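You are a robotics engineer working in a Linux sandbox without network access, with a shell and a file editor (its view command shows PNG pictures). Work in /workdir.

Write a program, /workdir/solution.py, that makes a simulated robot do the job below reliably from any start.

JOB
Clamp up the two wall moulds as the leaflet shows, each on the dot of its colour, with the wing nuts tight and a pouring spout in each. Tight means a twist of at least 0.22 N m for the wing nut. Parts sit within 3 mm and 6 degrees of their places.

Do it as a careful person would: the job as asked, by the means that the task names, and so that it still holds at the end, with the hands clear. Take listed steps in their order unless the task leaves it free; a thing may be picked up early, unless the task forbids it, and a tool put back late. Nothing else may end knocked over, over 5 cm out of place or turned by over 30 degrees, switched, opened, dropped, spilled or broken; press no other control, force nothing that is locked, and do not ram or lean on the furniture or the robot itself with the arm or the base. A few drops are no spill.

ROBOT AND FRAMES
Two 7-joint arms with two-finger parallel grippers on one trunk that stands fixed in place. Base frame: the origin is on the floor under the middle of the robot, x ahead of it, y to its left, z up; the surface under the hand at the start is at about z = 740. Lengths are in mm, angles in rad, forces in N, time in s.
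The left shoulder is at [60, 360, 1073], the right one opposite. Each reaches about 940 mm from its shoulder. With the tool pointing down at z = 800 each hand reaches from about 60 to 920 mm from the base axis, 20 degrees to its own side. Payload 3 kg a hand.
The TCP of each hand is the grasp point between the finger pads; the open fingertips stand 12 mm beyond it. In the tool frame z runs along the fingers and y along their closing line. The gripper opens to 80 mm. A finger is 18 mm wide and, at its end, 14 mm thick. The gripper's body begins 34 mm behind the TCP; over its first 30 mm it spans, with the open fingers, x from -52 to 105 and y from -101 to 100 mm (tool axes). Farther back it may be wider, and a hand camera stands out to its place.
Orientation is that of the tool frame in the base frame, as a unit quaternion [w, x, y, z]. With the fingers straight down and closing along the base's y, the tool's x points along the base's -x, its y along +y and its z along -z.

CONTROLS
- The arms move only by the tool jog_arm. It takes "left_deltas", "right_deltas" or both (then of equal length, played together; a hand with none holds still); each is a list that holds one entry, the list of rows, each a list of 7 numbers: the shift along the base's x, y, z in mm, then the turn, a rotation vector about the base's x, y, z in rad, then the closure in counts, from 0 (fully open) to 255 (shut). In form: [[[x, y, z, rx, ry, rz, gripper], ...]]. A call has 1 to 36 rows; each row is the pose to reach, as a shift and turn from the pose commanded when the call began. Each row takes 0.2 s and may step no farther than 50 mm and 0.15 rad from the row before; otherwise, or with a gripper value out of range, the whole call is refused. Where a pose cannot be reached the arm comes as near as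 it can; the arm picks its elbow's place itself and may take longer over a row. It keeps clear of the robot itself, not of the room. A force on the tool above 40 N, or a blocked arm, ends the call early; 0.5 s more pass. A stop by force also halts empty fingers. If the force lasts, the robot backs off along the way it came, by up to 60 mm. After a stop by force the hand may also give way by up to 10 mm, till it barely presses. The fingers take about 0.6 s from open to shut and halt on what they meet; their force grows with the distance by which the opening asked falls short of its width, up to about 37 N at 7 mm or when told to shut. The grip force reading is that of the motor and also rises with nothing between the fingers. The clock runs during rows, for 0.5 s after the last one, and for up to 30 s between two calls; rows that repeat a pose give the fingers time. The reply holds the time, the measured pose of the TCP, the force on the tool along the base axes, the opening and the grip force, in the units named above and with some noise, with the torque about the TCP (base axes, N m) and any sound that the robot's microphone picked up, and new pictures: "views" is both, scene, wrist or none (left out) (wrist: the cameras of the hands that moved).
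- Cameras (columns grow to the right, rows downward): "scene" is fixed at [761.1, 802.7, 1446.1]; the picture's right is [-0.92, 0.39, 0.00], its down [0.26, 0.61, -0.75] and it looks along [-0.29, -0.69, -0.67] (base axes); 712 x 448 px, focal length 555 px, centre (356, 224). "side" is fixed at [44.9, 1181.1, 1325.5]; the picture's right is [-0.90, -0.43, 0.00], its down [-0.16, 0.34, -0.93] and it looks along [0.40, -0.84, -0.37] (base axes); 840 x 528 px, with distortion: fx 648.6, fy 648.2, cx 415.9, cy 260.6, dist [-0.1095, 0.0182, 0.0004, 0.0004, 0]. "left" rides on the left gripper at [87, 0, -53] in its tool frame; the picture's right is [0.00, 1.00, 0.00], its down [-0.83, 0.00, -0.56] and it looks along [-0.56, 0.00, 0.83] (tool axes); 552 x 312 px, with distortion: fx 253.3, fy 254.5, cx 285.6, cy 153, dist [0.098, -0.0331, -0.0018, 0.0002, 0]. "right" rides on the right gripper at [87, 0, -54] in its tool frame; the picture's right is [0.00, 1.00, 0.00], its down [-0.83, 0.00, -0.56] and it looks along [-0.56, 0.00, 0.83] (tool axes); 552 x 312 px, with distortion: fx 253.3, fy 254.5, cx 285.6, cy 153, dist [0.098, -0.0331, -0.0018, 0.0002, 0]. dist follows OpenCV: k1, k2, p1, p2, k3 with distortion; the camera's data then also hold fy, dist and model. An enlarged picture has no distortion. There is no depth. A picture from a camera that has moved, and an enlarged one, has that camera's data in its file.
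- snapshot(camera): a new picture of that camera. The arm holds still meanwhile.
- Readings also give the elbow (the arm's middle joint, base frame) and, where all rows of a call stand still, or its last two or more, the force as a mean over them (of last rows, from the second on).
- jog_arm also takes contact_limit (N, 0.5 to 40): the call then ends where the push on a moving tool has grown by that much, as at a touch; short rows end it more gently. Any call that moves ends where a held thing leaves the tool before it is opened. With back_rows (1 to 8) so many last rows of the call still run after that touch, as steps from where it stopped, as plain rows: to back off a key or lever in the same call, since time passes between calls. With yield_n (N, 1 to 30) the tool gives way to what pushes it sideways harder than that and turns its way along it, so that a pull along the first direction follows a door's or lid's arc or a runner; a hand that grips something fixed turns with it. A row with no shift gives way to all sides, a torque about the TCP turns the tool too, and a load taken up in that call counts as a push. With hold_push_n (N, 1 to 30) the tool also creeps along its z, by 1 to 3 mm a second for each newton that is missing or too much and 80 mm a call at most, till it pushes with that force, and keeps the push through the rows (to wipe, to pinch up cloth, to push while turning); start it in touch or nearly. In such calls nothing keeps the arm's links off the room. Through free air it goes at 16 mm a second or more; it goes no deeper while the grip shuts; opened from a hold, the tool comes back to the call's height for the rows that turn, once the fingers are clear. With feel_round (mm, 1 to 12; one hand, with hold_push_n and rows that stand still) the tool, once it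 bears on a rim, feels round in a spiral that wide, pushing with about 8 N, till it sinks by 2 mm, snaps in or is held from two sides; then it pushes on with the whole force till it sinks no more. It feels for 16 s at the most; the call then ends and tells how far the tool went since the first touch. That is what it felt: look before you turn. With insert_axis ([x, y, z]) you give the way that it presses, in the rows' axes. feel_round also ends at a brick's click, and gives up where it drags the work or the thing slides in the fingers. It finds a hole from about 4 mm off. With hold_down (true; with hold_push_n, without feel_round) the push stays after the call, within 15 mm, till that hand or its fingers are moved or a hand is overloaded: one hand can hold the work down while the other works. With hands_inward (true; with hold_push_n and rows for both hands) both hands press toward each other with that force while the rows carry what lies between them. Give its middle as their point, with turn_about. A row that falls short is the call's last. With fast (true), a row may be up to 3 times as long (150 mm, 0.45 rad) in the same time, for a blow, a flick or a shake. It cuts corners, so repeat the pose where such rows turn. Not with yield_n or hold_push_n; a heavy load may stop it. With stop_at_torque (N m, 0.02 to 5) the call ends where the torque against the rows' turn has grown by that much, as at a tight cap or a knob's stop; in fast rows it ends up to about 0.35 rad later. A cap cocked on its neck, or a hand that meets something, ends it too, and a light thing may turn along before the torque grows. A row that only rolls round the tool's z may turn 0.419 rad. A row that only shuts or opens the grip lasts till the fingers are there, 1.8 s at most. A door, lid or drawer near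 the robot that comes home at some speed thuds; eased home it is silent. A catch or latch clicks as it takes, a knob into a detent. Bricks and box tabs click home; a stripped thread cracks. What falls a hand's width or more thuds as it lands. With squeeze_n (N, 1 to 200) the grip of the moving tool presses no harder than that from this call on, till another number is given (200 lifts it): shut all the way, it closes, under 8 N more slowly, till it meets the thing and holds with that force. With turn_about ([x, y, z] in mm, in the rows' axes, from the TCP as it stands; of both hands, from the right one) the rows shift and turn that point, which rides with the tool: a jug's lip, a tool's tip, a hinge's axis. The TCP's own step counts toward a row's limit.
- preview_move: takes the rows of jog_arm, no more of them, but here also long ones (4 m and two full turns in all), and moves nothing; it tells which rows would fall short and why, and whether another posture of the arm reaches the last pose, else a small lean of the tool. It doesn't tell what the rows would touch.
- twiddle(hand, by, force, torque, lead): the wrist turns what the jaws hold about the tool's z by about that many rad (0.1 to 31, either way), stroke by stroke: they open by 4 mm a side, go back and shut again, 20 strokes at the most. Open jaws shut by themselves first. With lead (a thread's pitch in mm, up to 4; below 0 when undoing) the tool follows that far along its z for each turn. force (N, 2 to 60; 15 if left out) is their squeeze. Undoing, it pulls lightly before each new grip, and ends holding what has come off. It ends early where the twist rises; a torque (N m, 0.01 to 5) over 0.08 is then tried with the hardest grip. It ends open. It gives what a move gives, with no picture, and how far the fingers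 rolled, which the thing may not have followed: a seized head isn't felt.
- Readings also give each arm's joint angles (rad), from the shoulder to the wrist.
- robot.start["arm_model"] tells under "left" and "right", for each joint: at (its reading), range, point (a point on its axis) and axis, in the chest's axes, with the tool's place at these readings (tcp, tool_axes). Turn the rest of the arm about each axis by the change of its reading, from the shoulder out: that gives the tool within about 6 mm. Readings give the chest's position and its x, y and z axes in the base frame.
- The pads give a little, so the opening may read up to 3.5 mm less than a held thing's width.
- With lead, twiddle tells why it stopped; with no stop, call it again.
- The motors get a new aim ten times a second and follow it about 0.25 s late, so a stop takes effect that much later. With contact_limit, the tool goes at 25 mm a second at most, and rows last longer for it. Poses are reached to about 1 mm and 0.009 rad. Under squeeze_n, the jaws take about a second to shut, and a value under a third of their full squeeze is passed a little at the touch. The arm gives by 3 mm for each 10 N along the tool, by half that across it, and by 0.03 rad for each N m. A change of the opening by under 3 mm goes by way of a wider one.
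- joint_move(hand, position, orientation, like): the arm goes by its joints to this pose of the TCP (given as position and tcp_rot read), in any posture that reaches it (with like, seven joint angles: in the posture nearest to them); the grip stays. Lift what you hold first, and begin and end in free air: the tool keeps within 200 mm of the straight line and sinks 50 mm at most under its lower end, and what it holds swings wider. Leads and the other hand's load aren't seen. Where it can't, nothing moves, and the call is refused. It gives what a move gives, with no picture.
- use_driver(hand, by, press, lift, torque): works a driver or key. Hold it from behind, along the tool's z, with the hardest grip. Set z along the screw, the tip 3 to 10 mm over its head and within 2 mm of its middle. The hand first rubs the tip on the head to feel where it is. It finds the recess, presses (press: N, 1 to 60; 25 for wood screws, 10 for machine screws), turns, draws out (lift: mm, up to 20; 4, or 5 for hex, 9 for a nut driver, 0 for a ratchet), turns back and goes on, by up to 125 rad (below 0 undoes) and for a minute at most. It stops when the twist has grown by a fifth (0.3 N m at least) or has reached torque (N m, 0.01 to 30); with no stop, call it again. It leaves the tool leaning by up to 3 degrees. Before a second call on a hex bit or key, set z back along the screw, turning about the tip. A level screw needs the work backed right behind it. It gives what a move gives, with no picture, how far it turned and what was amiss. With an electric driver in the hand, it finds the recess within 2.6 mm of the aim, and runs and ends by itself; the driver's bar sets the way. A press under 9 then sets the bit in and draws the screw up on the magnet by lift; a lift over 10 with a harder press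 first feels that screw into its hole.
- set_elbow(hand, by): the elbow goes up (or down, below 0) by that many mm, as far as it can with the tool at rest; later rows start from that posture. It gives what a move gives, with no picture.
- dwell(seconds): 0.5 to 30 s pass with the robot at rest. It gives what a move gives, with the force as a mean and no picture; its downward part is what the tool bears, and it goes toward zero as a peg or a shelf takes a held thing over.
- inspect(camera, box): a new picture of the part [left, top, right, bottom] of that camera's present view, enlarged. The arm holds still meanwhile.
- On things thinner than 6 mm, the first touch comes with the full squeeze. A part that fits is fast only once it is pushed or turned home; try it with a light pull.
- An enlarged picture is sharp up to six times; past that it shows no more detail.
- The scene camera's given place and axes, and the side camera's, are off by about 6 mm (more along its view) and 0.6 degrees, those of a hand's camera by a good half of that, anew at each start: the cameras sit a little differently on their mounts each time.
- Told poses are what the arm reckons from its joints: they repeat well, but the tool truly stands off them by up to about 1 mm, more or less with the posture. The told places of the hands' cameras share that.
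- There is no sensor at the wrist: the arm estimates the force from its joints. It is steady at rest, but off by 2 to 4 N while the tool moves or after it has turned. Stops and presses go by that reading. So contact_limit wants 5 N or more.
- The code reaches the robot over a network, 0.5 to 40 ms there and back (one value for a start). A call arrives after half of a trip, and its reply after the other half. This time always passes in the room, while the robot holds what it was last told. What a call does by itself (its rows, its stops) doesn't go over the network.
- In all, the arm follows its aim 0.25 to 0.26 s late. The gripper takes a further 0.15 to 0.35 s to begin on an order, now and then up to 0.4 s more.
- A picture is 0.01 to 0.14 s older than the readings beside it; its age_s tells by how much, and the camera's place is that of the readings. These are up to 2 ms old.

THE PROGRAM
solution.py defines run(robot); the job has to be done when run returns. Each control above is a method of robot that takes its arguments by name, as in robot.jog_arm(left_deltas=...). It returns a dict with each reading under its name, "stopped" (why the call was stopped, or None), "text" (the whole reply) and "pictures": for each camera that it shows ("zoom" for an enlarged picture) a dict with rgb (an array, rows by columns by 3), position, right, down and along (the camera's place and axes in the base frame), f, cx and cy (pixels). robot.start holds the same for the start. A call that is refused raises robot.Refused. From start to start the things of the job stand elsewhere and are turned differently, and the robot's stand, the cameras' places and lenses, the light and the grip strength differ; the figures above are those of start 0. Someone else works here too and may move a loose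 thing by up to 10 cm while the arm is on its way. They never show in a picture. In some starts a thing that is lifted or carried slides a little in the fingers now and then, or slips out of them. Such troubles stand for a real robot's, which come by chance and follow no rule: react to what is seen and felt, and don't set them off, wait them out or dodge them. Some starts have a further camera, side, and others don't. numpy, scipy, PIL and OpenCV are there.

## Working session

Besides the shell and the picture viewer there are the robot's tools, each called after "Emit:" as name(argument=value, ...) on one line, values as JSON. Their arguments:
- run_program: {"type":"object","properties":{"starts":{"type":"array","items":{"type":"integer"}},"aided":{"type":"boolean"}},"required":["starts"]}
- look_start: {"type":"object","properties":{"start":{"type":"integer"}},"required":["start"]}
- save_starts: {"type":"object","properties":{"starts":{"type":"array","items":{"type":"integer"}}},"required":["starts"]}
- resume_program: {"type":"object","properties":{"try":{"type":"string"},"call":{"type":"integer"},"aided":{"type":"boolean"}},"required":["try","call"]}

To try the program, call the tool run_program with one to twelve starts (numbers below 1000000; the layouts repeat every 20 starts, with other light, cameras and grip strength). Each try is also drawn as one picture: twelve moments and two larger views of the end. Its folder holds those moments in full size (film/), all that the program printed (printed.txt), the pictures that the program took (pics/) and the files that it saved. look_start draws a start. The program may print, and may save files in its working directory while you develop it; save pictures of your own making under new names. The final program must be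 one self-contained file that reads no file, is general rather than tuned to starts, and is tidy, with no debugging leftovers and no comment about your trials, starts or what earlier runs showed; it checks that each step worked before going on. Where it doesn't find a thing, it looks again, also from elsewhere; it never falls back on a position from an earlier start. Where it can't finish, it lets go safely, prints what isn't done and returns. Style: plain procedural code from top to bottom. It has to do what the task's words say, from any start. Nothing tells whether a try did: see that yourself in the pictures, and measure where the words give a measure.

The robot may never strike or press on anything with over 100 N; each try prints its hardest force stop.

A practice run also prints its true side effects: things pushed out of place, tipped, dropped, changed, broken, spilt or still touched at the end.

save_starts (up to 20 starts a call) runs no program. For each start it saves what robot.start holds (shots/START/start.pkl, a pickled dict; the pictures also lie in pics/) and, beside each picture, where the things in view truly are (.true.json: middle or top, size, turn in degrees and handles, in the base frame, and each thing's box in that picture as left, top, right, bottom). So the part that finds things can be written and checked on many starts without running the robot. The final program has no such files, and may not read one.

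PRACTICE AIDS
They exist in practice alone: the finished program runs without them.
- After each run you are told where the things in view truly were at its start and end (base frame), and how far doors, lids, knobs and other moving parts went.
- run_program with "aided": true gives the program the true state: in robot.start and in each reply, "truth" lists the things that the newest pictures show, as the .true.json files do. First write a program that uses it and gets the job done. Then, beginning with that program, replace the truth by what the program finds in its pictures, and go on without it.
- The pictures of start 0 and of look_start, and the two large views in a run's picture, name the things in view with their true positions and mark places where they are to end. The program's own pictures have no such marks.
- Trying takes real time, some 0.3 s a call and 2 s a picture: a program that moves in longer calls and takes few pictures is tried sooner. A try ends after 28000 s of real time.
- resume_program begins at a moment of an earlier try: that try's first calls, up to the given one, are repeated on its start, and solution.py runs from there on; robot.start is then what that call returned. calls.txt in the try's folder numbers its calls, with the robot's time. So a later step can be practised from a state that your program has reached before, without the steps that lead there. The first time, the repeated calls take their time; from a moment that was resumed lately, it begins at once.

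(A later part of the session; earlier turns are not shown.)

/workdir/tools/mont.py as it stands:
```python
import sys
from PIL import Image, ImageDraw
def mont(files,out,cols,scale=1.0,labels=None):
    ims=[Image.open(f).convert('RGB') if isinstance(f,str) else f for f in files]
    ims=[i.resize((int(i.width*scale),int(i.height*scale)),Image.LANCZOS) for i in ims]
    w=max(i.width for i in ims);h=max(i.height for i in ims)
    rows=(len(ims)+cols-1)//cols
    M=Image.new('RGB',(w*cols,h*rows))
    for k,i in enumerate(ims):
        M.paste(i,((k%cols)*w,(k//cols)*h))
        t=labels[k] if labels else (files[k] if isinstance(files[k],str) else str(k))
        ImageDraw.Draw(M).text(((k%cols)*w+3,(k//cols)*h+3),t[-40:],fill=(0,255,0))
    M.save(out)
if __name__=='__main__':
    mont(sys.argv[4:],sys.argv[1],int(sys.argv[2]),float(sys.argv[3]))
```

```bash
cd /workdir && grep -n -A12 "> drag" runs/018_start2/dev.txt | grep -v "reply: .* out of reach" | cut -c1-200 | head -32; echo; grep -A14 "> drag" runs/018_start9/dev.txt | grep -v "reply: .* out of reach" | grep "drag\|feel\|blue keyed" | cut -c1-200 | head -50; echo; grep -A14 "> drag" runs/018_start[38]/dev.txt | grep "drag\|feel\|pink holed\|plate" | cut -c22-200 | head -40
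```

```text
39:[113 176.5 199] > drag pink keyed half
40-[116 191.7 209] accept last_look pink keyed half [814.9 359.4 746.9] yaw -91.7 tilt 17.2 q 0.70/368 ERR [ 1.3 -0.6 -1.1] -0.7 0.2
41-[118 193.8 211] accept last_look pink keyed half [814.7 359.7 748. ] yaw -91.7 tilt 17.3 q 0.79/382 ERR [ 1.1 -0.3 -0. ] -0.7 0.3
42-[120 201.3 215]    reply: stopped in row 30 (left hand): the force on the tool changed by as much as was asked; the commanded pose now l
43-[120 201.3 215] feel True left [ 0.02  0.11 10.87] F [-1.1  1.1 -0.8]
44-[122 205.9 220]    reply: stopped in row 8 (left hand): the force on the tool changed by as much as was asked; the commanded pose now li
45-[122 205.9 220] feel True left [-0.07 -0.68 30.6 ] F [ 0.7 -1.4  1.4]
46-[128 215.6 230] REJECT look_again pink keyed half [767.5 360.5 751.4] yaw -90.1 tilt 2.6 q 0.24/710 ERR [-49.2   0.1   3.9] 0.9 -14.4
47-[128 215.6 230] PRINT Setback: the pink keyed half is not where it was left
48-[128 215.6 230] > recover 1
49-[129 217.8 231] > survey 0
--
66:[160 260.1 279] > drag pink keyed half
67-[163 274.0 288] accept last_look pink keyed half [815.1 359.3 746.9] yaw -91.7 tilt 17.0 q 0.71/368 ERR [ 0.5 -0.6 -1.1] -0.7 0.0
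68-[165 276.1 291] accept last_look pink keyed half [814.9 359.9 747.9] yaw -91.7 tilt 17.3 q 0.75/381 ERR [ 0.4 -0.1 -0.1] -0.7 0.3
69-[167 283.8 295]    reply: stopped in row 30 (left hand): the force on the tool changed by as much as was asked; the commanded pose now l
70-[167 283.8 295] feel True left [-0.05 -0.36 10.74] F [ 2.1 -0.5 -0.4]
71-[169 288.1 299]    reply: stopped in row 8 (left hand): the force on the tool changed by as much as was asked; the commanded pose now li
72-[169 288.1 299] feel True left [-0.47  0.32 31.2 ] F [-1.2  0.5  1.2]
73-[175 298.1 308] REJECT look_again pink keyed half [766.8 358.  752.4] yaw -91.1 tilt 1.1 q 0.21/750 ERR [-50.4  -2.1   4.9] 0.9 -15.9
74-[175 298.1 308] PRINT Setback: the pink keyed half is not where it was left
75-[175 298.1 308] > recover 2
76-[176 300.2 310] > survey -60
--
91:[202 334.4 351] > drag pink keyed half
92-[205 347.6 361] accept last_look pink keyed half [814.9 359.1 746.9] yaw -91.7 tilt 17.1 q 0.69/368 ERR [ 1.3 -0.8 -1.1] 0.3 0.1
93-[207 349.7 363] accept last_look pink keyed half [814.7 359.7 748. ] yaw -91.7 tilt 17.0 q 0.77/380 ERR [ 1.1 -0.3  0. ] 0.3 0.0
94-[209 357.2 369]    reply: stopped in row 30 (left hand): the force on the tool changed by as much as was asked; the commanded pose now l
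95-[209 357.2 369] feel True left [-0.33  0.41 11.17] F [ 0.2 -0.1  0.5]
96-[211 361.8 373]    reply: stopped in row 8 (left hand): the force on the tool changed by as much as was asked; the commanded pose now li
97-[211 361.8 373] feel True left [ 0.03  0.12 31.2 ] F [-0.4  0.3  1.5]
98-[217 372.2 384] REJECT look_again pink keyed half [768.3 359.2 750.1] yaw -90.6 tilt 3.1 q 0.24/632 ERR [-49.3  -1.    2.6] 0.4 -13.9

[170 276.7 298] > drag blue keyed half
[174 298.3 312] accept last_look blue keyed half [ 849.1 -180.7  749.9] yaw 101.2 tilt 0.3 q 0.67/321 ERR [ 0.1  1.3 -0.6] 0.2 0.3
[176 300.4 314] accept last_look blue keyed half [ 849.6 -180.4  750.5] yaw 101.2 tilt 0.4 q 0.76/321 ERR [ 0.6  1.7 -0. ] 0.2 0.4
[178 308.5 319] feel True left [ 0.76 -0.03  9.61] F [-0.4  1.4 -0.3]
[180 313.8 324] feel True left [-0.3  0.  27.9] F [ 0.5 -1.8  2.4]
[186 323.3 333] REJECT look_again blue keyed half [ 798.5 -182.6  747.7] yaw 90.1 tilt 2.9 q 0.24/656 ERR [-45.4  -1.1  -2.8] -9.9 2.9
[186 323.3 333] PRINT Setback: the blue keyed half is not where it was left
[219 375.1 393] > drag blue keyed half
[224 394.7 406] accept last_look blue keyed half [ 844.5 -180.4  750.1] yaw 100.4 tilt 0.4 q 0.78/311 ERR [ 0.4  1.6 -0.4] 0.4 0.4
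[226 396.8 408] accept last_look blue keyed half [ 844.  -180.8  751. ] yaw 100.6 tilt 0.5 q 0.67/357 ERR [0.  1.3 0.5] 0.6 0.5
[228 404.6 413] feel True left [ 0.31 -0.49  9.29] F [-1.   0.3  2.5]
[230 409.8 418] feel True left [ 0.   0.8 28.2] F [ 0.2 -0.9  2.3]
[237 420.8 429] REJECT look_again blue keyed half [ 798.  -183.3  746.9] yaw 90.5 tilt 0.6 q 0.23/660 ERR [-46.   -1.4  -3.6] -9.5 0.6
[237 420.8 429] PRINT Setback: the blue keyed half is not where it was left
[272 469.8 486] > drag blue keyed half
[276 485.6 497] accept last_look blue keyed half [ 844.3 -180.7  750.1] yaw 100.4 tilt 0.3 q 0.74/309 ERR [ 0.2  1.4 -0.4] 0.4 0.3
[278 487.6 499] accept last_look blue keyed half [ 843.7 -181.1  750.9] yaw 99.8 tilt 0.9 q 0.65/354 ERR [-0.4  1.   0.4] -0.2 0.9
[280 495.6 506] feel True left [0.27 0.17 9.69] F [0.7 1.1 1.4]
[282 500.9 512] feel True left [-0.3 -0.1 28. ] F [-0.2  0.5  1.4]
[289 511.6 524] REJECT look_again blue keyed half [ 789.3 -182.7  747.7] yaw 93.9 tilt 3.7 q 0.17/664 ERR [-53.4  -0.4  -2.9] -6.1 3.7
[289 511.6 524] PRINT Setback: the blue keyed half is not where it was left
[317 551.6 578] > drag blue keyed half
[321 568.6 594] accept last_look blue keyed half [ 842.5 -180.7  750.6] yaw 99.7 tilt 1.1 q 0.71/311 ERR [0.3 1.4 0.1] -0.3 1.1
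[323 570.7 596] accept last_look blue keyed half [ 841.8 -180.8  751. ] yaw 99.4 tilt 0.9 q 0.65/351 ERR [-0.3  1.3  0.5] -0.6 0.9
[325 578.8 603] feel True left [ 0.64 -0.21  9.32] F [-1.4  0.8 -0.3]
[327 583.8 608] feel True left [-0.2  0.2 28. ] F [1.3 0.  1.8]
[334 594.5 619] REJECT look_again blue keyed half [ 823.9 -182.7  749.1] yaw 99.5 tilt 0.3 q 0.29/658 ERR [-14.1  -1.7  -1.4] 0.5 0.3
[334 594.5 619] PRINT Setback: the blue keyed half is not where it was left
[376 662.8 698] > drag blue keyed half
[381 685.7 713] accept last_look blue keyed half [ 837.2 -180.2  749.8] yaw 99.8 tilt 0.4 q 0.93/371 ERR [-0.8  0.8 -0.7] 0.8 0.4
[383 687.8 715] accept last_look blue keyed half [ 837.  -180.4  750. ] yaw 99.8 tilt 0.4 q 0.83/316 ERR [-1.   0.5 -0.5] 0.8 0.4
[385 695.7 721] feel True left [0.21 0.3  9.56] F [ 0.9 -1.   1.2]
[387 700.7 729] feel True left [-0.3 -0.5 28.2] F [-1.2 -0.1  0.5]
[396 718.7 745] REJECT look_again blue keyed half [ 818.6 -183.8  749.3] yaw 100.2 tilt 0.5 q 0.23/658 ERR [-19.3  -2.7  -1.2] 1.2 0.5
[396 718.7 745] PRINT Setback: the blue keyed half is not where it was left
[431 770.6 809] > drag blue keyed half
[437 795.8 827] accept last_look blue keyed half [ 837.4 -180.1  749.6] yaw 99.8 tilt 0.5 q 0.94/371 ERR [-0.7  0.8 -0.9] 0.8 0.5
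[439 797.9 830] accept last_look blue keyed half [ 836.7 -180.5  750. ] yaw 99.8 tilt 0.3 q 0.82/312 ERR [-1.2  0.4 -0.5] 0.8 0.3
[441 805.9 835] feel True left [0.18 0.01 9.57] F [-0.2  0.6  0.3]
[443 811.0 840] feel True left [-0.1 -0.5 28.3] F [-0.2  0.3  1.5]
[452 828.0 855] REJECT look_again blue keyed half [ 821.9 -181.4  750.1] yaw 100.3 tilt 3.4 q 0.29/666 ERR [-12.8  -0.6  -0.4] 0.3 3.4
[452 828.0 855] PRINT Setback: the blue keyed half is not where it was left

xt:[115 183.9 189] > drag plate
xt-[119 199.8 202] accept last_look plate [794.4  94.7 750.4] yaw -90.1 tilt 0.4 q 0.69/1074 ERR [-0.4 -0.2 -0.6] -0.1 0.4
xt-[121 202.1 204] accept last_look plate [794.4  94.9 750.5] yaw -90.1 tilt 0.3 q 0.70/932 ERR [-0.4 -0.  -0.5] -0.1 0.3
xt-[123 205.7 206] feel False left [-0.36 -0.44  0.01] F [ 0.1 -1.  -0.4]
xt-[125 208.8 211] feel False left [2.06 3.06 0.01] F [4.8 6.4 1.7]
xt-[148 240.4 239] accept find_plate plate [778.   88.6 752.8] yaw -91.5 tilt 1.5 q 0.43/3836 ERR [-1.1  0.5  1.8] 0.5 1.5
xt-[148 240.4 239] accept survey pink holed half [826.7 401.5 750. ] yaw 136.8 tilt 0.4 q 0.98/183 ERR [-0.3 -0.5 -1. ] -0.2 0.4
xt:[168 285.4 297] > drag pink holed half
xt-[173 311.8 313] accept last_look pink holed half [480.4 213.1 746.2] yaw 89.4 tilt 11.9 q 0.97/264 ERR [ 0.6  0.1 -0. ] -0.6 -0.1
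xt-[175 313.9 315] accept last_look pink holed half [480.2 213.4 746.2] yaw 89.4 tilt 12.0 q 0.98/260 ERR [0.3 0.5 0. ] -0.6 -0.0
xt-[177 321.4 319] feel True left [ 0.24  0.39 10.43] F [-1.2  0.6  0.6]
xt-[179 327.4 324] feel True left [-0.31  0.25 23.7 ] F [-1.   1.4 -0.1]
xt-[185 339.9 334] REJECT look_again pink holed half [444.1 183.2 742.4] yaw 71.8 tilt 2.0 q 0.08/491 ERR [-33.1 -29.   -2.6] -18.2 -10.0
xt-[185 339.9 334] PRINT Setback: the pink holed half is not where it was left
xt-[208 368.9 364] accept find_plate plate [694.5  -4.6 752.4] yaw -89.8 tilt 0.5 q 0.48/4916 ERR [-0.3  0.2  1.4] 0.2 0.5
xt:[240 430.1 442] > drag pink holed half
xt-[246 459.9 462] accept last_look pink holed half [479.5 212.4 745.9] yaw 89.5 tilt 11.8 q 0.98/264 ERR [0.7 0.4 0.7] -0.5 -0.2
xt-[248 462.0 464] accept last_look pink holed half [479.5 212.3 746.2] yaw 89.5 tilt 11.8 q 0.99/257 ERR [0.7 0.4 1. ] -0.5 -0.2
xt-[250 469.4 469] feel True left [ 0.31 -0.4  10.26] F [0.  0.3 1.2]
xt-[252 475.4 473] feel True left [-0.61  0.35 24.  ] F [0.5 1.9 1.3]
xt-[258 487.9 485] REJECT look_again pink holed half [442.2 186.3 742.1] yaw 66.3 tilt 3.6 q 0.07/491 ERR [-33.6 -25.3  -2.9] -23.7 -8.4
xt-[258 487.9 485] PRINT Setback: the pink holed half is not where it was left
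```

```bash
cd /workdir && grep -B1 -A0 set_elbow runs/018_start9/joints.txt | grep -v "^--" | awk '{printf "%s %s %s [%.1f %.1f %.1f] q:", $1,$2,$3,$4,$5,$6; for(i=11;i<=17;i++) printf " %.2f",$i; printf " elbow %d %d %d\n",$18,$19,$20}' | head -30; for s in 2 3 8 9; do grep -c set_elbow runs/018_start$s/joints.txt;  awk '{a=$13<0?-$13:$13; if(a>m)m=a; b=$19<0?-$19:$19; if(b>n)n=b} END{print m,n}' runs/018_start$s/joints.txt; done
```

```text
30 jog_arm left [743.6 146.2 899.4] q: 0.10 0.74 0.29 1.44 -0.35 1.03 -1.09 elbow 328 308 1251
32 set_elbow left [743.6 146.2 899.4] q: 0.10 0.74 0.29 1.44 -0.35 1.03 -1.09 elbow 328 308 1251
33 jog_arm left [694.2 127.3 988.8] q: 0.01 0.36 0.39 1.95 -0.81 0.58 -1.93 elbow 240 327 1342
35 set_elbow left [694.1 127.2 988.8] q: 0.01 0.36 0.39 1.95 -0.81 0.58 -1.93 elbow 240 327 1342
36 jog_arm left [717.6 162.7 896.1] q: -0.08 0.58 0.41 1.84 -0.69 0.59 -2.12 elbow 298 345 1296
38 set_elbow left [717.2 162.2 896.5] q: 0.10 0.55 0.21 1.86 -0.52 0.54 -2.21 elbow 289 319 1302
43 jog_arm right [739.8 -27.5 884.6] q: 0.13 0.85 0.38 1.39 -0.01 0.84 0.37 elbow 341 -294 1225
45 set_elbow right [739.9 -28.0 884.4] q: 0.27 0.81 0.18 1.38 0.19 0.85 0.27 elbow 331 -269 1231
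50 jog_arm right [735.6 43.6 899.2] q: 0.41 0.99 0.26 1.01 -0.33 1.15 -0.91 elbow 333 -217 1179
52 set_elbow right [735.7 43.7 899.0] q: 0.41 0.99 0.26 1.01 -0.33 1.15 -0.91 elbow 333 -217 1179
53 jog_arm right [695.3 67.8 988.0] q: 0.41 0.64 0.31 1.48 -0.79 0.86 -1.79 elbow 280 -235 1278
55 set_elbow right [695.3 67.8 987.6] q: 0.41 0.64 0.31 1.48 -0.79 0.86 -1.79 elbow 280 -235 1278
56 jog_arm right [717.6 31.8 895.8] q: 0.30 0.81 0.36 1.41 -0.65 0.84 -1.96 elbow 322 -247 1233
58 set_elbow right [717.6 31.9 896.0] q: 0.40 0.79 0.23 1.42 -0.53 0.80 -2.01 elbow 311 -234 1238
63 jog_arm left [703.1 368.2 918.6] q: -0.41 0.59 0.38 1.67 0.09 1.10 -0.13 elbow 291 425 1294
65 set_elbow left [703.1 367.9 918.7] q: -0.41 0.59 0.38 1.67 0.09 1.10 -0.13 elbow 291 425 1294
68 jog_arm left [674.6 489.2 910.1] q: -0.53 0.56 0.30 1.70 0.10 1.12 -0.33 elbow 275 458 1297
70 set_elbow left [674.6 489.0 910.1] q: -0.53 0.56 0.30 1.70 0.10 1.12 -0.33 elbow 275 456 1298
74 jog_arm right [830.2 -230.8 912.2] q: -0.08 1.04 0.34 0.91 0.03 1.26 0.06 elbow 373 -358 1166
76 set_elbow right [830.2 -230.8 912.1] q: -0.08 1.04 0.34 0.91 0.03 1.26 0.06 elbow 373 -357 1165
81 jog_arm right [400.2 -449.5 1019.6] q: -0.38 -0.56 0.12 2.75 0.09 0.95 -0.33 elbow -27 -314 1384
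82 set_elbow left [399.6 449.8 1019.6] q: -0.54 -0.57 0.28 2.75 0.19 0.96 -0.41 elbow -17 286 1380
83 jog_arm left [454.5 57.8 987.4] q: -0.33 0.25 1.07 2.09 -0.34 1.28 0.95 elbow 192 329 1369
85 set_elbow left [454.8 58.2 987.9] q: -0.07 0.17 0.79 2.09 -0.24 1.26 0.88 elbow 174 308 1375
86 jog_arm left [455.4 205.7 987.8] q: -0.24 -0.24 0.50 2.52 0.53 0.98 -0.12 elbow 66 321 1396
88 set_elbow left [454.5 205.8 987.8] q: -0.24 -0.24 0.50 2.52 0.53 0.98 -0.12 elbow 65 320 1397
89 jog_arm left [538.2 394.4 899.4] q: -0.38 0.17 0.39 2.34 -0.48 0.87 0.38 elbow 191 379 1371
91 set_elbow left [538.1 394.0 899.6] q: -0.38 0.17 0.39 2.34 -0.48 0.87 0.38 elbow 190 378 1371
92 jog_arm left [538.8 478.5 900.1] q: -0.75 0.24 0.44 2.24 0.17 0.92 -0.45 elbow 191 434 1362
94 set_elbow left [538.8 478.3 900.1] q: -0.75 0.24 0.44 2.25 0.17 0.92 -0.45 elbow 191 434 1362
53
0.545 453.0
65
0.803 459.2
60
0.548 426.9
90
1.075 458.1
```

```bash
cd /workdir && awk '/go_to_nut/{f=1} f' runs/018_start8/dev.txt | grep "NUT\|strokes\|twist\|> screw" | sed -e 's/twist \[.*\] /tw /' -e 's/^\[[^]]*\] //' | awk '/^tw/{printf "%s ",$2;next}{print}' | cut -c1-220 | head -70
```

```text
NUT nut 1 z 62.61 yaw 0.10 plate [707.6  -2.3 751.5] yaw -92.4 tilt 0.4 ['nut 3']
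> screw right nut 1
NUT nut 1 z 60.95 yaw 0.12 plate [707.9  -2.5 751.6] yaw -92.6 tilt 0.6 ['nut 3']
0.06 0.53 0.55 0.51 strokes 0.10:0.21 0.12:-0.07 0.14:-0.06 0.16:0.15 0.18:0.31! 0.10:0.35! 0.10:0.44! 0.10:0.5! 0.10:0.54!
NUT nut 1 z 61.57 yaw 0.07 plate [707.1  -2.2 751.1] yaw -92.6 tilt 0.2 ['nut 3']
0.01 NUT nut 2 z 62.39 yaw -0.05 plate [707.1  -3.3 750.9] yaw -93.0 tilt 0.3 ['nut 1', 'nut 3']
> screw left nut 2
NUT nut 2 z 63.34 yaw -0.06 plate [709.5  -2.8 750.2] yaw -92.1 tilt 0.6 ['nut 1', 'nut 3']
-0.23 0.22 0.13 0.24 0.24 0.62 0.61 strokes 0.10:-0.04 0.12:0.14 0.10:-0.22 0.12:0.28 0.10:0.2 0.10:0.21! 0.10:0.29! 0.10:0.64!
NUT nut 2 z 61.40 yaw -0.07 plate [708.6  -3.  750.9] yaw -92.5 tilt 0.4 ['nut 1', 'nut 3']
0.12 
```

```bash
cd /workdir && cat > tools/nuts.sh <<'E'
grep "NUT\|strokes\|twist\|> screw" $1/dev.txt | sed -e 's/twist \[.*\] /tw /' -e 's/^\[[^]]*\] //' | awk '/^tw/{t=t" "$2;next} /^strokes/{s=$0; sub(/strokes /,"",s); gsub(/0\./,".",s); if (NF>2) printf "   tw%s | %s\n",t,s; t=""; next} /^NUT/{z=z" "$5; next} /screw/{print "   last tw" t " z" z; z=""; t=""; print} END{print "   last tw" t " z" z}'
E
for s in 3 8 9; do bash tools/nuts.sh runs/018_start$s | cut -c1-260; done
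```

```text
   last tw z
> screw left nut 1
   tw -0.05 | .30:.15 .30:-.16 .30:.16 .10:-.12 .12:.01 .14:.07 .16:-.01 .18:.08 .20:-.02 .22:-.05 .24:.09 .26:-.06 .28:.1 .30:-.01
   tw 0.1 | .30:.01 .30:-.08 .30:.15 .30:-.2 .30:.09 .30:-.01 .30:-.02 .30:.11 .30:.06 .30:-.08 .10:-.07
   tw -0.2 | .30:.11 .10:-.06 .12:-.06 .14:.1 .10:-.08 .12:.04 .10:.06 .10:-.08 .12:-.11 .14:.1 .10:.05 .10:.0 .10:-.04 .12:.19 .10:-.13 .12:.15 .10:-.05 .12:.01 .10:.16 .10:-.11 .12:.07 .10:.05 .10:-.08 .12:.13 .10:.03 .10:.09 .06:-.1
   tw -0.33 0.15 0.08 0.19 0.16 | .30:-.09 .10:-.03 .10:.12 .10:.08 .10:.01 .10:.24
   tw 0.08 0.19 0.3 | .10:-.11 .12:.03 .14:.13 .16:.29 .18:.11 .20:.27 .22:.6 .10:.23! .12:.07! .14:.11! .16:.09! .18:.18! .20:.12! .22:.07! .24:.24! .26:.26! .28:.04! .08:.27!
   tw -0.12 0.21 0.32 0.25 0.39 0.38 | .10:.25 .10:-.03 .12:-.1 .14:.22 .10:.5 .10:.21! .10:.15! .10:.26! .10:.2! .10:.06! .12:.36! .10:.16! .10:.28! .10:.19! .10:.19! .10:.25! .10:.1! .10:.38!
   tw 0.12 -0.0 0.43 0.52 0.39 | .10:.0 .12:.08 .14:-.07 .16:.38 .10:.32! .10:.18! .12:.37! .10:.2! .12:.35! .10:.16! .12:.35! .10:.37! .10:.25! .10:.13! .12:.44! .10:.26! .10:.32! .10:.45!
   tw 0.07 0.03 0.51 0.35 | .10:.26 .10:-.05 .12:-.06 .14:.16 .16:.46!
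   tw 0.09 0.09 | .10:.0 .12:.03 .14:-.01 .16:.26 .18:.3! .10:.26! .12:.35! .10:.33! .10:.37! .10:.26! .12:.39! .10:.34! .10:.44! .10:.44! .10:.28! .09:.43!
   tw 0.06 0.56 0.52 | .10:.0 .12:.05 .14:.05 .16:.23 .18:.3! .10:.32! .10:.44! .10:.39! .10:.59!
   last tw 0.04 z 66.87 66.98 66.36 65.94 65.04 65.28 64.72 64.22 62.93 64.25 62.51 62.81 62.18 61.77 60.64 61.85 61.21 60.84 61.29 62.51
> screw left nut 2
   tw 0.11 | .30:.05 .30:.18 .09:-.22
   tw -0.28 0.11 0.12 0.2 0.16 | .30:.1 .10:.04 .10:.02 .10:-.05 .10:-.05 .10:.01 .10:-.15 .12:.18 .10:.0 .10:-.05 .10:.17 .10:.01 .10:.01 .10:-.09 .12:-.03 .10:.23 .10:-.09 .12:.17 .10:-.12 .12:.04 .10:.1 .10:-.06 .10:-.07 .10:.12 .10:-.08 .12:.02 .10:-.05 .1
   tw -0.05 | .30:-.01 .30:.07 .30:-.16 .30:.04 .30:.05 .30:.04 .30:-.09 .30:-.06 .30:.0 .30:-.01 .10:-.01
   tw 0.02 | .30:-.16 .30:.05 .30:-.07 .30:.04 .30:.01 .30:.06 .30:.03 .30:-.07 .30:-.06 .30:-.09 .10:-.03
   tw -0.07 | .30:.02 .30:.05 .30:.06 .30:.01 .30:.02 .30:.1 .30:-.02 .30:.05 .30:.01 .30:-.02 .10:.06
   tw -0.17 0.13 0.21 0.16 0.18 0.08 0.2 0.3 0.23 0.21 0.26 | .30:-.09 .30:.02 .30:.26 .10:.24 .10:.09 .10:.07 .10:.22 .10:.22 .10:.31 .10:.35 .10:.29 .10:.46 .10:.49 .10:.17! .10:.12! .10:.07! .10:.29! .10:.15! .10:.08! .10:.09! .10:.19! .10:.14! .10:.27! .10
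   tw -0.03 | .30:.05 .30:.22! .10:.2! .10:.09! .12:.32! .10:.24! .10:.0! .12:.25! .10:.13! .12:.16! .14:.19! .10:.2! .10:.11! .12:.31! .10:.28!
   tw -0.04 0.5 0.48 | .30:.07 .30:.07! .30:.18! .10:.18! .10:.22! .10:.24! .10:.28! .10:.05! .12:.4!
   last tw 0.07 z 66.58 66.55 66.49 65.57 65.48 64.49 64.64 63.53 64.03 63.30 62.29 62.80 62.26 62.17 60.48 60.85
> screw right nut 3
   tw 0.0 | .30:-.11 .30:.05 .30:-.13 .30:.09 .30:-.02 .30:.06 .30:-.2 .30:-.01 .30:-.04 .30:.07 .10:.04
   tw -0.08 | .30:.11 .30:.12 .10:.06 .12:.12 .10:-.03 .12:.06 .14:-.14 .16:.02 .18:.0 .20:-.21 .22:.22 .10:-.05 .12:-.16 .14:.05 .16:.06 .18:.01 .20:-.07 .22:.1
   tw 0.06 0.32 | .30:-.33 .30:.32 .10:.26 .12:.14 .14:.17 .16:.45 .10:.54 .10:.1! .12:.06! .14:.11! .16:.12! .18:.21! .20:.22! .22:-.19! .24:.22! .26:-.04! .26:.32!
   tw 0.44 | .30:-.19 .30:.2 .30:.41! .30:.16! .30:.02! .30:.09! .30:.18! .23:.3!
   tw 0.33 | .30:-.13 .30:.15! .30:.02! .30:.02! .30:.3! .30:.11! .27:.34!
   tw 0.18 | .30:-.11 .30:.21! .30:.02! .30:.14! .30:.04! .30:.37! .10:.07!
   tw 0.01 | .30:-.07 .30:-.01! .30:.33! .10:.17! .12:.31! .10:.31! .10:.35! .10:.32! .10:.34! .10:.13! .12:.26!
   tw 0.05 0.55 0.44 | .30:-.22 .30:.27! .10:.17! .12:.31! .10:.29! .10:.16! .12:.29! .10:.46!
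   tw 0.18 0.1 | .10:-.03 .12:.02 .14:-.05 .16:.31 .10:.32! .10:.32! .10:.2! .12:.36! .10:.42! .10:.37! .10:.42! .10:.2! .12:.23! .09:.26!
   tw 0.01 0.67 0.58 | .10:.13 .12:.06 .14:-.02 .16:.26 .10:.22! .10:.08! .12:.39! .10:.27! .10:.14! .12:.47!
   last tw 0.1 z 68.21 67.65 66.91 66.64 66.51 65.47 65.60 64.84 64.70 64.57 62.73 63.01 61.81 60.57 62.55 63.02 63.32 62.55 62.30 62.70 62.80 62.85
> screw left nut 1
   tw 0.17 0.51 0.7 0.6 | .10:.21 .12:-.09 .14:-.07 .16:.4 .10:.51! .10:.57! .10:.38! .10:.59! .10:.38! .10:.72!
   last tw 0.15 z 62.85 62.70 62.08
> screw left nut 2
   tw 0.1 0.54 0.71 0.68 | .10:.11 .12:-.02 .14:.03 .16:.16 .18:.34! .10:.43! .10:.61! .10:.43! .10:.81!
   last tw 0.02 z 62.28 61.78
   last tw z
> screw right nut 1
   tw 0.19 | .30:.11 .30:.02 .17:.03
   tw -0.36 0.11 0.11 0.02 0.06 0.05 0.11 0.07 0.08 0.04 0.05 0.01 0.11 0.03 0.07 0.04 | .30:.13 .10:.02 .10:.01 .10:.11 .10:.04 .10:-.03 .10:.08 .10:.07 .10:.03 .10:-.02 .10:-.01 .10:.13 .10:.06 .10:.09 .10:-.01 .10:-.03 .10:-.07 .10:.04 .10:.06 .10:.08 .10:-
   tw 0.07 0.06 | .10:.01 .12:-.04 .14:.03 .16:-.03 .18:.05 .20:.11 .22:.1 .24:-.01 .26:-.09 .28:.17 .30:.07 .30:.13 .30:-.07 .15:.02
   tw -0.29 0.18 0.14 0.13 0.11 | .10:.07 .10:-.09 .12:.1 .10:.0 .10:-.07 .10:.03 .10:.1 .10:-.11 .12:.03 .10:.17 .10:.09 .10:-.1 .12:.03 .10:-.11 .12:.06 .10:.15 .10:-.03 .10:-.02 .10:.02 .10:-.04 .10:.12 .10:-.03 .10:.13 .10:-.1 .12:.02 .10:.04 .10:-.06 .10:
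   tw -0.28 0.12 0.11 0.12 0.08 0.23 0.22 | .10:.04 .10:-.09 .12:.03 .10:-.03 .10:.12 .10:.16 .10:.18 .10:.07 .10:.2 .10:.17 .10:.29
   tw 0.01 -0.06 0.24 0.23 0.29 0.4 0.35 | .10:.09 .12:-.06 .14:.08 .16:.24 .10:.35 .10:.36 .10:.18! .10:.4 .10:.46 .10:.57 .10:.16! .10:.1! .12:.09! .14:.09! .16:.09! .18:.08! .20:.19! .10:.22! .10:.27! .10:.25! .10:.16! .10:.14! .12:.26! .10:.16! .10:.23! .1
   tw 0.03 0.46 0.48 0.45 0.62 0.52 | .10:.03 .12:.04 .14:-.11 .16:.2 .18:.24! .10:.24! .10:.46! .10:.2! .12:.36! .10:.44! .10:.52! .10:.43! .10:.7!
   last tw 0.02 z 68.67 67.86 67.06 66.93 66.78 65.73 65.40 64.38 64.28 63.97 63.89 62.98 62.68 63.28 62.44 62.90 61.99 61.77
> screw right nut 2
   tw -0.03 | .30:-.07 .30:-.03 .30:.09 .30:.04 .30:.08 .30:-.06 .30:.06 .30:.15 .30:-.01 .30:.07 .10:.06
   tw -0.29 0.11 0.12 0.12 | .30:-.05 .10:.11 .10:.01 .10:-.1 .12:.13 .10:.03 .10:.06 .10:-.07 .10:.06 .10:.13 .10:-.07 .10:.04 .10:-.02 .10:.0 .10:.13 .10:-.05 .10:.07 .10:-.05 .10:.06 .10:.07 .10:-.03 .10:-.03 .10:.05 .10:-.07 .10:-.01 .10:.07 .10:.11 .10:-.
   tw -0.27 0.08 0.12 | .30:-.02 .10:.11 .10:-.08 .12:.08 .10:-.1 .12:.14 .10:-.02 .10:.0 .10:.01 .10:.09 .10:-.04 .10:.05 .10:.0 .10:.15 .10:-.01 .10:-.08 .12:.08 .10:.05 .10:.0 .10:-.07 .12:.12 .10:.07 .10:.02 .10:.11 .10:.01 .10:.03 .10:.02 .10:.08
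   tw 0.06 | .30:-.08 .30:.12 .07:.12
   tw -0.21 0.14 0.15 0.08 0.08 0.11 0.2 0.11 0.28 0.27 | .30:-.2 .30:.27 .10:.23 .10:.1 .10:.18 .10:.17 .10:.26 .10:.26 .10:.23 .10:.3 .10:.28 .10:.47
   tw 0.02 -0.17 0.2 0.17 0.28 0.43 0.38 | .10:.15 .10:.0 .12:-.07 .14:.3 .10:.25 .10:.44 .10:.38!
   tw 0.12 0.11 | .10:.03 .12:.07 .14:.05 .16:.13 .18:.25! .20:.17! .22:.13! .24:.32! .10:.22! .12:.17! .14:.16! .16:.31! .18:.09! .20:.04! .09:.3!
   tw 0.04 0.48 0.55 0.51 | .10:.03 .12:-.07 .14:.03 .16:.2 .18:.19! .20:.17! .22:.23! .24:.43! .10:.51! .10:.35! .10:.6!
   last tw 0.02 z 68.52 67.82 67.63 67.66 66.22 65.56 65.18 64.97 65.13 65.42 63.43 63.01 63.14 63.42 62.73 61.81 62.43 62.70 62.28
> screw right nut 3
   tw -0.05 | .30:.07 .30:-.08 .30:.0 .30:.11 .30:.01 .30:-.03 .30:.09 .30:.06 .30:.09 .30:-.07 .10:.01
   tw -0.29 0.14 0.11 0.15 | .30:.03 .10:.11 .10:-.03 .10:-.04 .10:.02 .10:-.05 .10:-.04 .10:.12 .10:-.07 .10:.03 .10:.06 .10:.01 .10:-.03 .10:.01 .10:.02 .10:.01 .10:.0 .10:.09 .10:.03 .10:.03 .10:-.02 .10:.11 .10:-.1 .12:.12 .10:.0 .10:-.05 .10:.13 .10:-.05 
   tw -0.37 0.05 0.06 0.15 0.14 | .30:.11 .10:-.07 .10:-.06 .10:.06 .10:-.06 .10:.14
   tw 0.1 0.16 | .10:.05 .12:-.1 .14:.01 .16:.01 .18:-.01 .20:.02 .22:.07 .24:.0 .26:.01 .28:-.13 .30:.12 .30:.02 .14:.07
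   tw -0.26 0.18 0.06 0.14 0.22 0.14 | .10:-.06 .12:-.07 .14:.0 .10:.12 .10:.12 .10:.18 .10:.17 .10:.29 .10:.34
   tw -0.05 -0.02 0.2 0.24 0.34 0.32 0.34 0.43 0.41 0.42 0.58 0.45 | .10:.07 .12:-.06 .14:.08 .16:.07 .18:.38 .10:.49 .10:.44 .10:.56 .10:.56 .10:.43! .10:.74 .10:.66 .10:.79
   tw 0.05 -0.06 0.38 0.4 0.43 0.31 | .10:.03 .12:-.02 .14:.01 .16:.0 .18:.36! .10:.18! .10:.03! .12:.27! .10:.15! .10:.16! .10:.29! .10:.08! .12:.22! .10:.17! .10:.35! .10:.17! .10:.31! .10:.36!
   tw 0.02 0.08 0.56 0.55 0.63 0.56 | .10:-.08 .12:.0 .14:-.07 .16:.31 .10:.45 .10:.52! .10:.46! .10:.52! .10:.57!
   last tw -0.01 z 67.73 67.09 67.34 66.15 66.17 65.39 65.12 66.34 64.75 64.08 63.62 62.69 62.29 62.97 61.66 61.56 62.75 62.90 62.61
> screw right nut 1
   tw 0.06 0.53 0.55 0.51 | .10:.21 .12:-.07 .14:-.06 .16:.15 .18:.31! .10:.35! .10:.44! .10:.5! .10:.54!
   last tw 0.01 z 60.95 61.57 62.39
> screw left nut 2
   tw -0.23 0.22 0.13 0.24 0.24 0.62 0.61 | .10:-.04 .12:.14 .10:-.22 .12:.28 .10:.2 .10:.21! .10:.29! .10:.64!
   last tw 0.12 z 63.34 61.40
   last tw z
> screw left nut 1
   tw 0.17 | .30:.1 .30:-.09 .30:.0 .30:.02 .30:.05 .30:-.11 .30:.22 .30:.06 .30:.13 .30:-.06 .10:-.04
   tw -0.4 -0.02 0.12 0.11 | .30:.01 .10:.1
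   tw 0.13 0.0 | .10:.02 .12:.08 .14:-.07 .16:.0 .18:.06 .20:.05 .22:.03 .24:.03 .26:.04 .28:.0 .30:-.09 .30:.06 .30:.1 .11:.03
   tw -0.26 0.16 0.18 0.16 | .10:-.1 .12:.16 .10:-.02 .10:-.18 .12:.17 .10:-.12 .12:.01 .10:.1 .10:-.05 .10:-.08 .12:.14 .10:.0 .10:.04 .10:-.16 .12:-.02 .10:.04 .10:.09 .10:.02 .10:.11 .10:-.08 .12:.12 .10:.1 .10:.0 .10:.09 .10:-.13 .12:.11 .10:-.01 .10:-.05 
   tw 0.09 0.07 0.29 0.3 0.45 0.52 | .10:.03 .12:.07 .14:-.13 .16:.19 .18:.18 .20:.16 .22:.39 .10:.43 .10:.35 .10:.54 .10:.32! .10:.51 .10:.6 .10:.71 .10:.35! .10:.24! .12:-.07! .14:.17! .16:.12! .18:.23! .20:-.04! .22:.15! .06:.34!
   tw 0.04 0.54 0.57 | .10:.1 .12:-.1 .14:.05 .16:.22 .18:.14! .20:.24! .10:.33! .10:.16! .12:.37! .10:.2! .12:.28! .10:.25! .10:.19! .12:.26! .10:.35! .10:.18! .12:.28! .06:.45!
   tw 0.22 0.1 0.54 0.54 0.57 0.73 0.66 | .10:.05 .12:-.16 .14:.14 .16:.14 .18:.5! .10:.45! .10:.56! .10:.48! .10:.54! .10:.46! .10:.54! .10:.71!
   last tw 0.1 z 67.39 67.38 66.23 65.51 65.95 65.54 64.95 64.42 64.25 63.92 63.04 63.40 62.56 62.48 61.13 62.27 61.11 62.43
> screw left nut 2
   tw 0.14 | .30:.02 .30:-.01 .30:.03 .30:-.14 .30:.15 .30:.03 .30:-.03 .30:.07 .30:-.07 .30:.06 .10:-.07
   tw 0.12 | .30:-.06 .30:-.08 .30:.14 .30:.09 .30:-.08 .30:.02 .30:.01 .30:.06 .30:.09 .30:-.13 .10:-.04
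   tw -0.18 | .30:-.11 .30:.19 .10:-.05 .12:.07 .10:-.07 .12:.05 .10:.08 .10:-.05 .12:-.05 .14:.15 .10:-.09 .12:.05 .10:-.1 .12:.13 .10:-.11 .12:.13 .10:-.01 .12:-.02 .14:.07 .10:-.01 .12:-.06 .14:.05 .10:.03 .10:.02
   tw -0.4 0.06 -0.0 0.04 0.16 0.09 | .30:.05 .10:.02 .10:.03 .10:-.13 .10:.11
   tw 0.07 0.0 | .10:.16 .12:-.1 .14:.06 .16:-.03 .18:.27 .10:.0 .12:.01 .14:.06 .16:-.11 .18:.06 .20:.05 .22:-.03 .24:.16 .26:.04 .28:-.07 .27:.19
   tw -0.24 0.12 0.2 0.22 0.15 0.12 0.0 0.27 0.21 | .10:.07 .10:-.11 .12:-.03 .10:.07 .10:.22 .10:.08 .10:.08 .10:.19 .10:.09 .10:.19 .10:.2 .10:.18 .10:.22 .10:.34
   tw -0.02 0.06 0.35 0.35 0.34 0.47 | .10:.03 .12:-.01 .14:.06 .16:.18 .18:.48 .10:.53 .10:.5 .10:.77 .10:.25! .12:.16! .14:.19! .16:.14! .18:.09! .20:.09! .22:.33! .10:.0! .12:.22! .14:.24! .16:.14! .06:.31!
   tw -0.03 0.45 0.54 0.33 | .10:.09 .12:-.08 .14:.1 .16:.18 .10:.27! .10:.27! .10:.18! .10:.21! .10:.28! .10:.26! .10:.34! .10:.14! .12:.2! .10:.36! .10:.38! .10:.17! .12:.37! .10:.53!
   last tw -0.1 z 68.51 67.55 67.31 66.59 66.61 66.20 65.28 64.05 64.38 63.84 64.04 64.04 63.44 62.61 62.10 63.30 61.65
> screw right nut 3
   tw -0.11 | .30:-.04 .30:-.03 .30:.11 .10:-.01 .12:.07 .14:-.08 .16:.13 .10:-.11 .12:.05 .14:.0 .16:.01 .18:.05 .20:.07 .22:.01 .24:-.06 .26:.0 .06:.11
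   tw -0.05 | .30:.16 .10:-.04 .12:-.05 .14:.02 .16:.07 .18:-.06 .20:.09 .22:-.14 .24:.18 .10:.11 .12:.07 .14:-.17 .16:.06 .18:-.11 .20:.03 .22:-.06 .24:.05 .08:-.06
   tw -0.03 | .30:.09 .30:-.01 .30:-.06 .30:.01 .30:-.02 .30:.06 .30:.03 .30:.04 .30:.04 .30:-.07 .10:-.01
   tw 0.1 | .30:-.05 .30:-.05 .30:.13 .30:.01 .30:.0 .30:-.03 .30:.09 .30:-.08 .30:-.05 .30:.02 .10:.01
   tw 0.01 | .30:-.07 .30:.08 .08:-.05
   tw -0.02 | .30:-.03 .30:-.04 .30:.11 .30:-.01 .30:-.07 .30:-.15 .30:.08 .30:.14 .30:-.06 .30:.02 .10:.1
   tw 0.16 0.45 0.51 0.62 | .30:-.18 .30:.14 .30:.26 .30:.49 .10:.44 .10:.3 .12:.71 .10:.51 .10:.79 .10:.73 .10:.1! .12:.18! .14:.18! .16:.15! .18:.03! .20:.13! .22:.18! .16:.14!
   tw 0.03 0.31 | .30:-.09 .30:.19! .30:.44! .10:.3! .10:.13! .12:.31! .10:.21! .12:.25! .10:.26! .10:.16! .12:.25! .10:.23! .12:.34! .10:.24!
   tw -0.18 0.29 0.54 0.53 | .30:-.04 .30:.29! .10:.56
   last tw 0.08 z 68.28 68.17 67.61 66.98 66.82 65.25 64.96 64.19 63.26 63.23 62.33 62.00 62.19 62.92 62.36 62.30 60.85 62.58
> screw left nut 1
   tw 0.18 0.49 0.61 0.47 0.56 0.65 0.64 0.65 | .10:.11 .12:-.1 .14:.13 .16:.35 .18:.54! .10:.45! .10:.6! .10:.69! .10:.42! .10:.59! .10:.58! .10:.52! .10:.54! .10:.68! .10:.71! .10:.63!
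   tw -0.05 0.57 0.51 | .10:-.15 .12:.05 .14:.15 .16:.32 .10:.49!
   last tw -0.04 z 61.52 62.70 61.10 61.42
> screw left nut 2
   tw 0.26 0.64 0.7 0.77 0.68 | .10:-.11 .12:.13 .14:.05 .16:.22 .18:.33! .20:.69! .10:.7! .10:.55! .10:.6! .10:.53! .10:.82!
   last tw -0.07 z 61.65 62.46
```

```bash
cd /workdir && cat exp/plan2.py; python tools/mont.py view/a.png 3 0.8 $(ls runs/018_start2/film/* | sed -n 3p) $(ls runs/018_start2/o*pink_keyed* | sed -n 1,2p) shots/9/pics/*scene.png $(ls runs/018_start9/o*blue_keyed* | sed -n 1,2p) shots/8/pics/*scene.png $(ls runs/018_start8/o*pink_holed* | sed -n 1,2p) shots/7/pics/*scene.png shots/13/pics/*scene.png shots/15/pics/*scene.png
```

```text
exec(open('/workdir/tools/off.py').read())
ims=[]
def why(tools,widths,maps):
    o=(tools[:,2,2]<-.35)&(abs(tools[:,2,1])<.5); body=apply_all(tools,BODY_SKIN)
    b=(headroom(maps[BODY_MARGIN],body)>3)&o; t=on_table(body[:,::7]).all(1)&o
    f=(headroom(maps[1],apply_all(tools,finger_skins(widths+2)))>.4)&o
    r=(solve_arm('left',tools)[1]|solve_arm('right',tools)[1])&o
    return f"orient {o.sum()} body {b.sum()} table {t.sum()} finger {f.sum()} reach {r.sum()} b&f {(b&f).sum()} b&r {(b&r).sum()} f&r {(f&r).sum()} all {(b&f&r).sum()} best body room {headroom(maps[BODY_MARGIN],body)[f&r].max() if (f&r).any() else None} {headroom(maps[2],body)[f&r].max() if (f&r).any() else None}"
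for a in sys.argv[1:]:
    s,n=a.split(':')
    D=pickle.load(open(glob.glob(f'runs/01[56]_start{s}/log.pkl')[0],'rb')); state.clear(); state.update(D['state'])
    for name in PLACES:
        if ''.join(w[0] for w in name.split())==n:
            maps=obstacles(name); G=GRASPS[kind_of(name)]; P=state['poses'][name]
            print(a,show(P),why(P@G[0],G[1],maps))
            H=height_map(all_but()); c=(P[:2,3]-AREA_LOW).astype(int)
            w=np.pad(H,200,mode='edge')[c[0]+60:c[0]+340,c[1]+60:c[1]+340][::-1,::-1]
            ims.append(Image.fromarray(cv2.applyColorMap((np.sqrt((w-740).clip(0,150)/150)*255).astype(np.uint8),cv2.COLORMAP_TURBO)[...,::-1]))
        state['placed'][name]=PLACES[name]@shift(z=-6*('nut' in name)); state['poses'][name]=state['poses']['plate']@state['placed'][name]
mont(ims,'view/a.png',6,1,sys.argv[1:])
```

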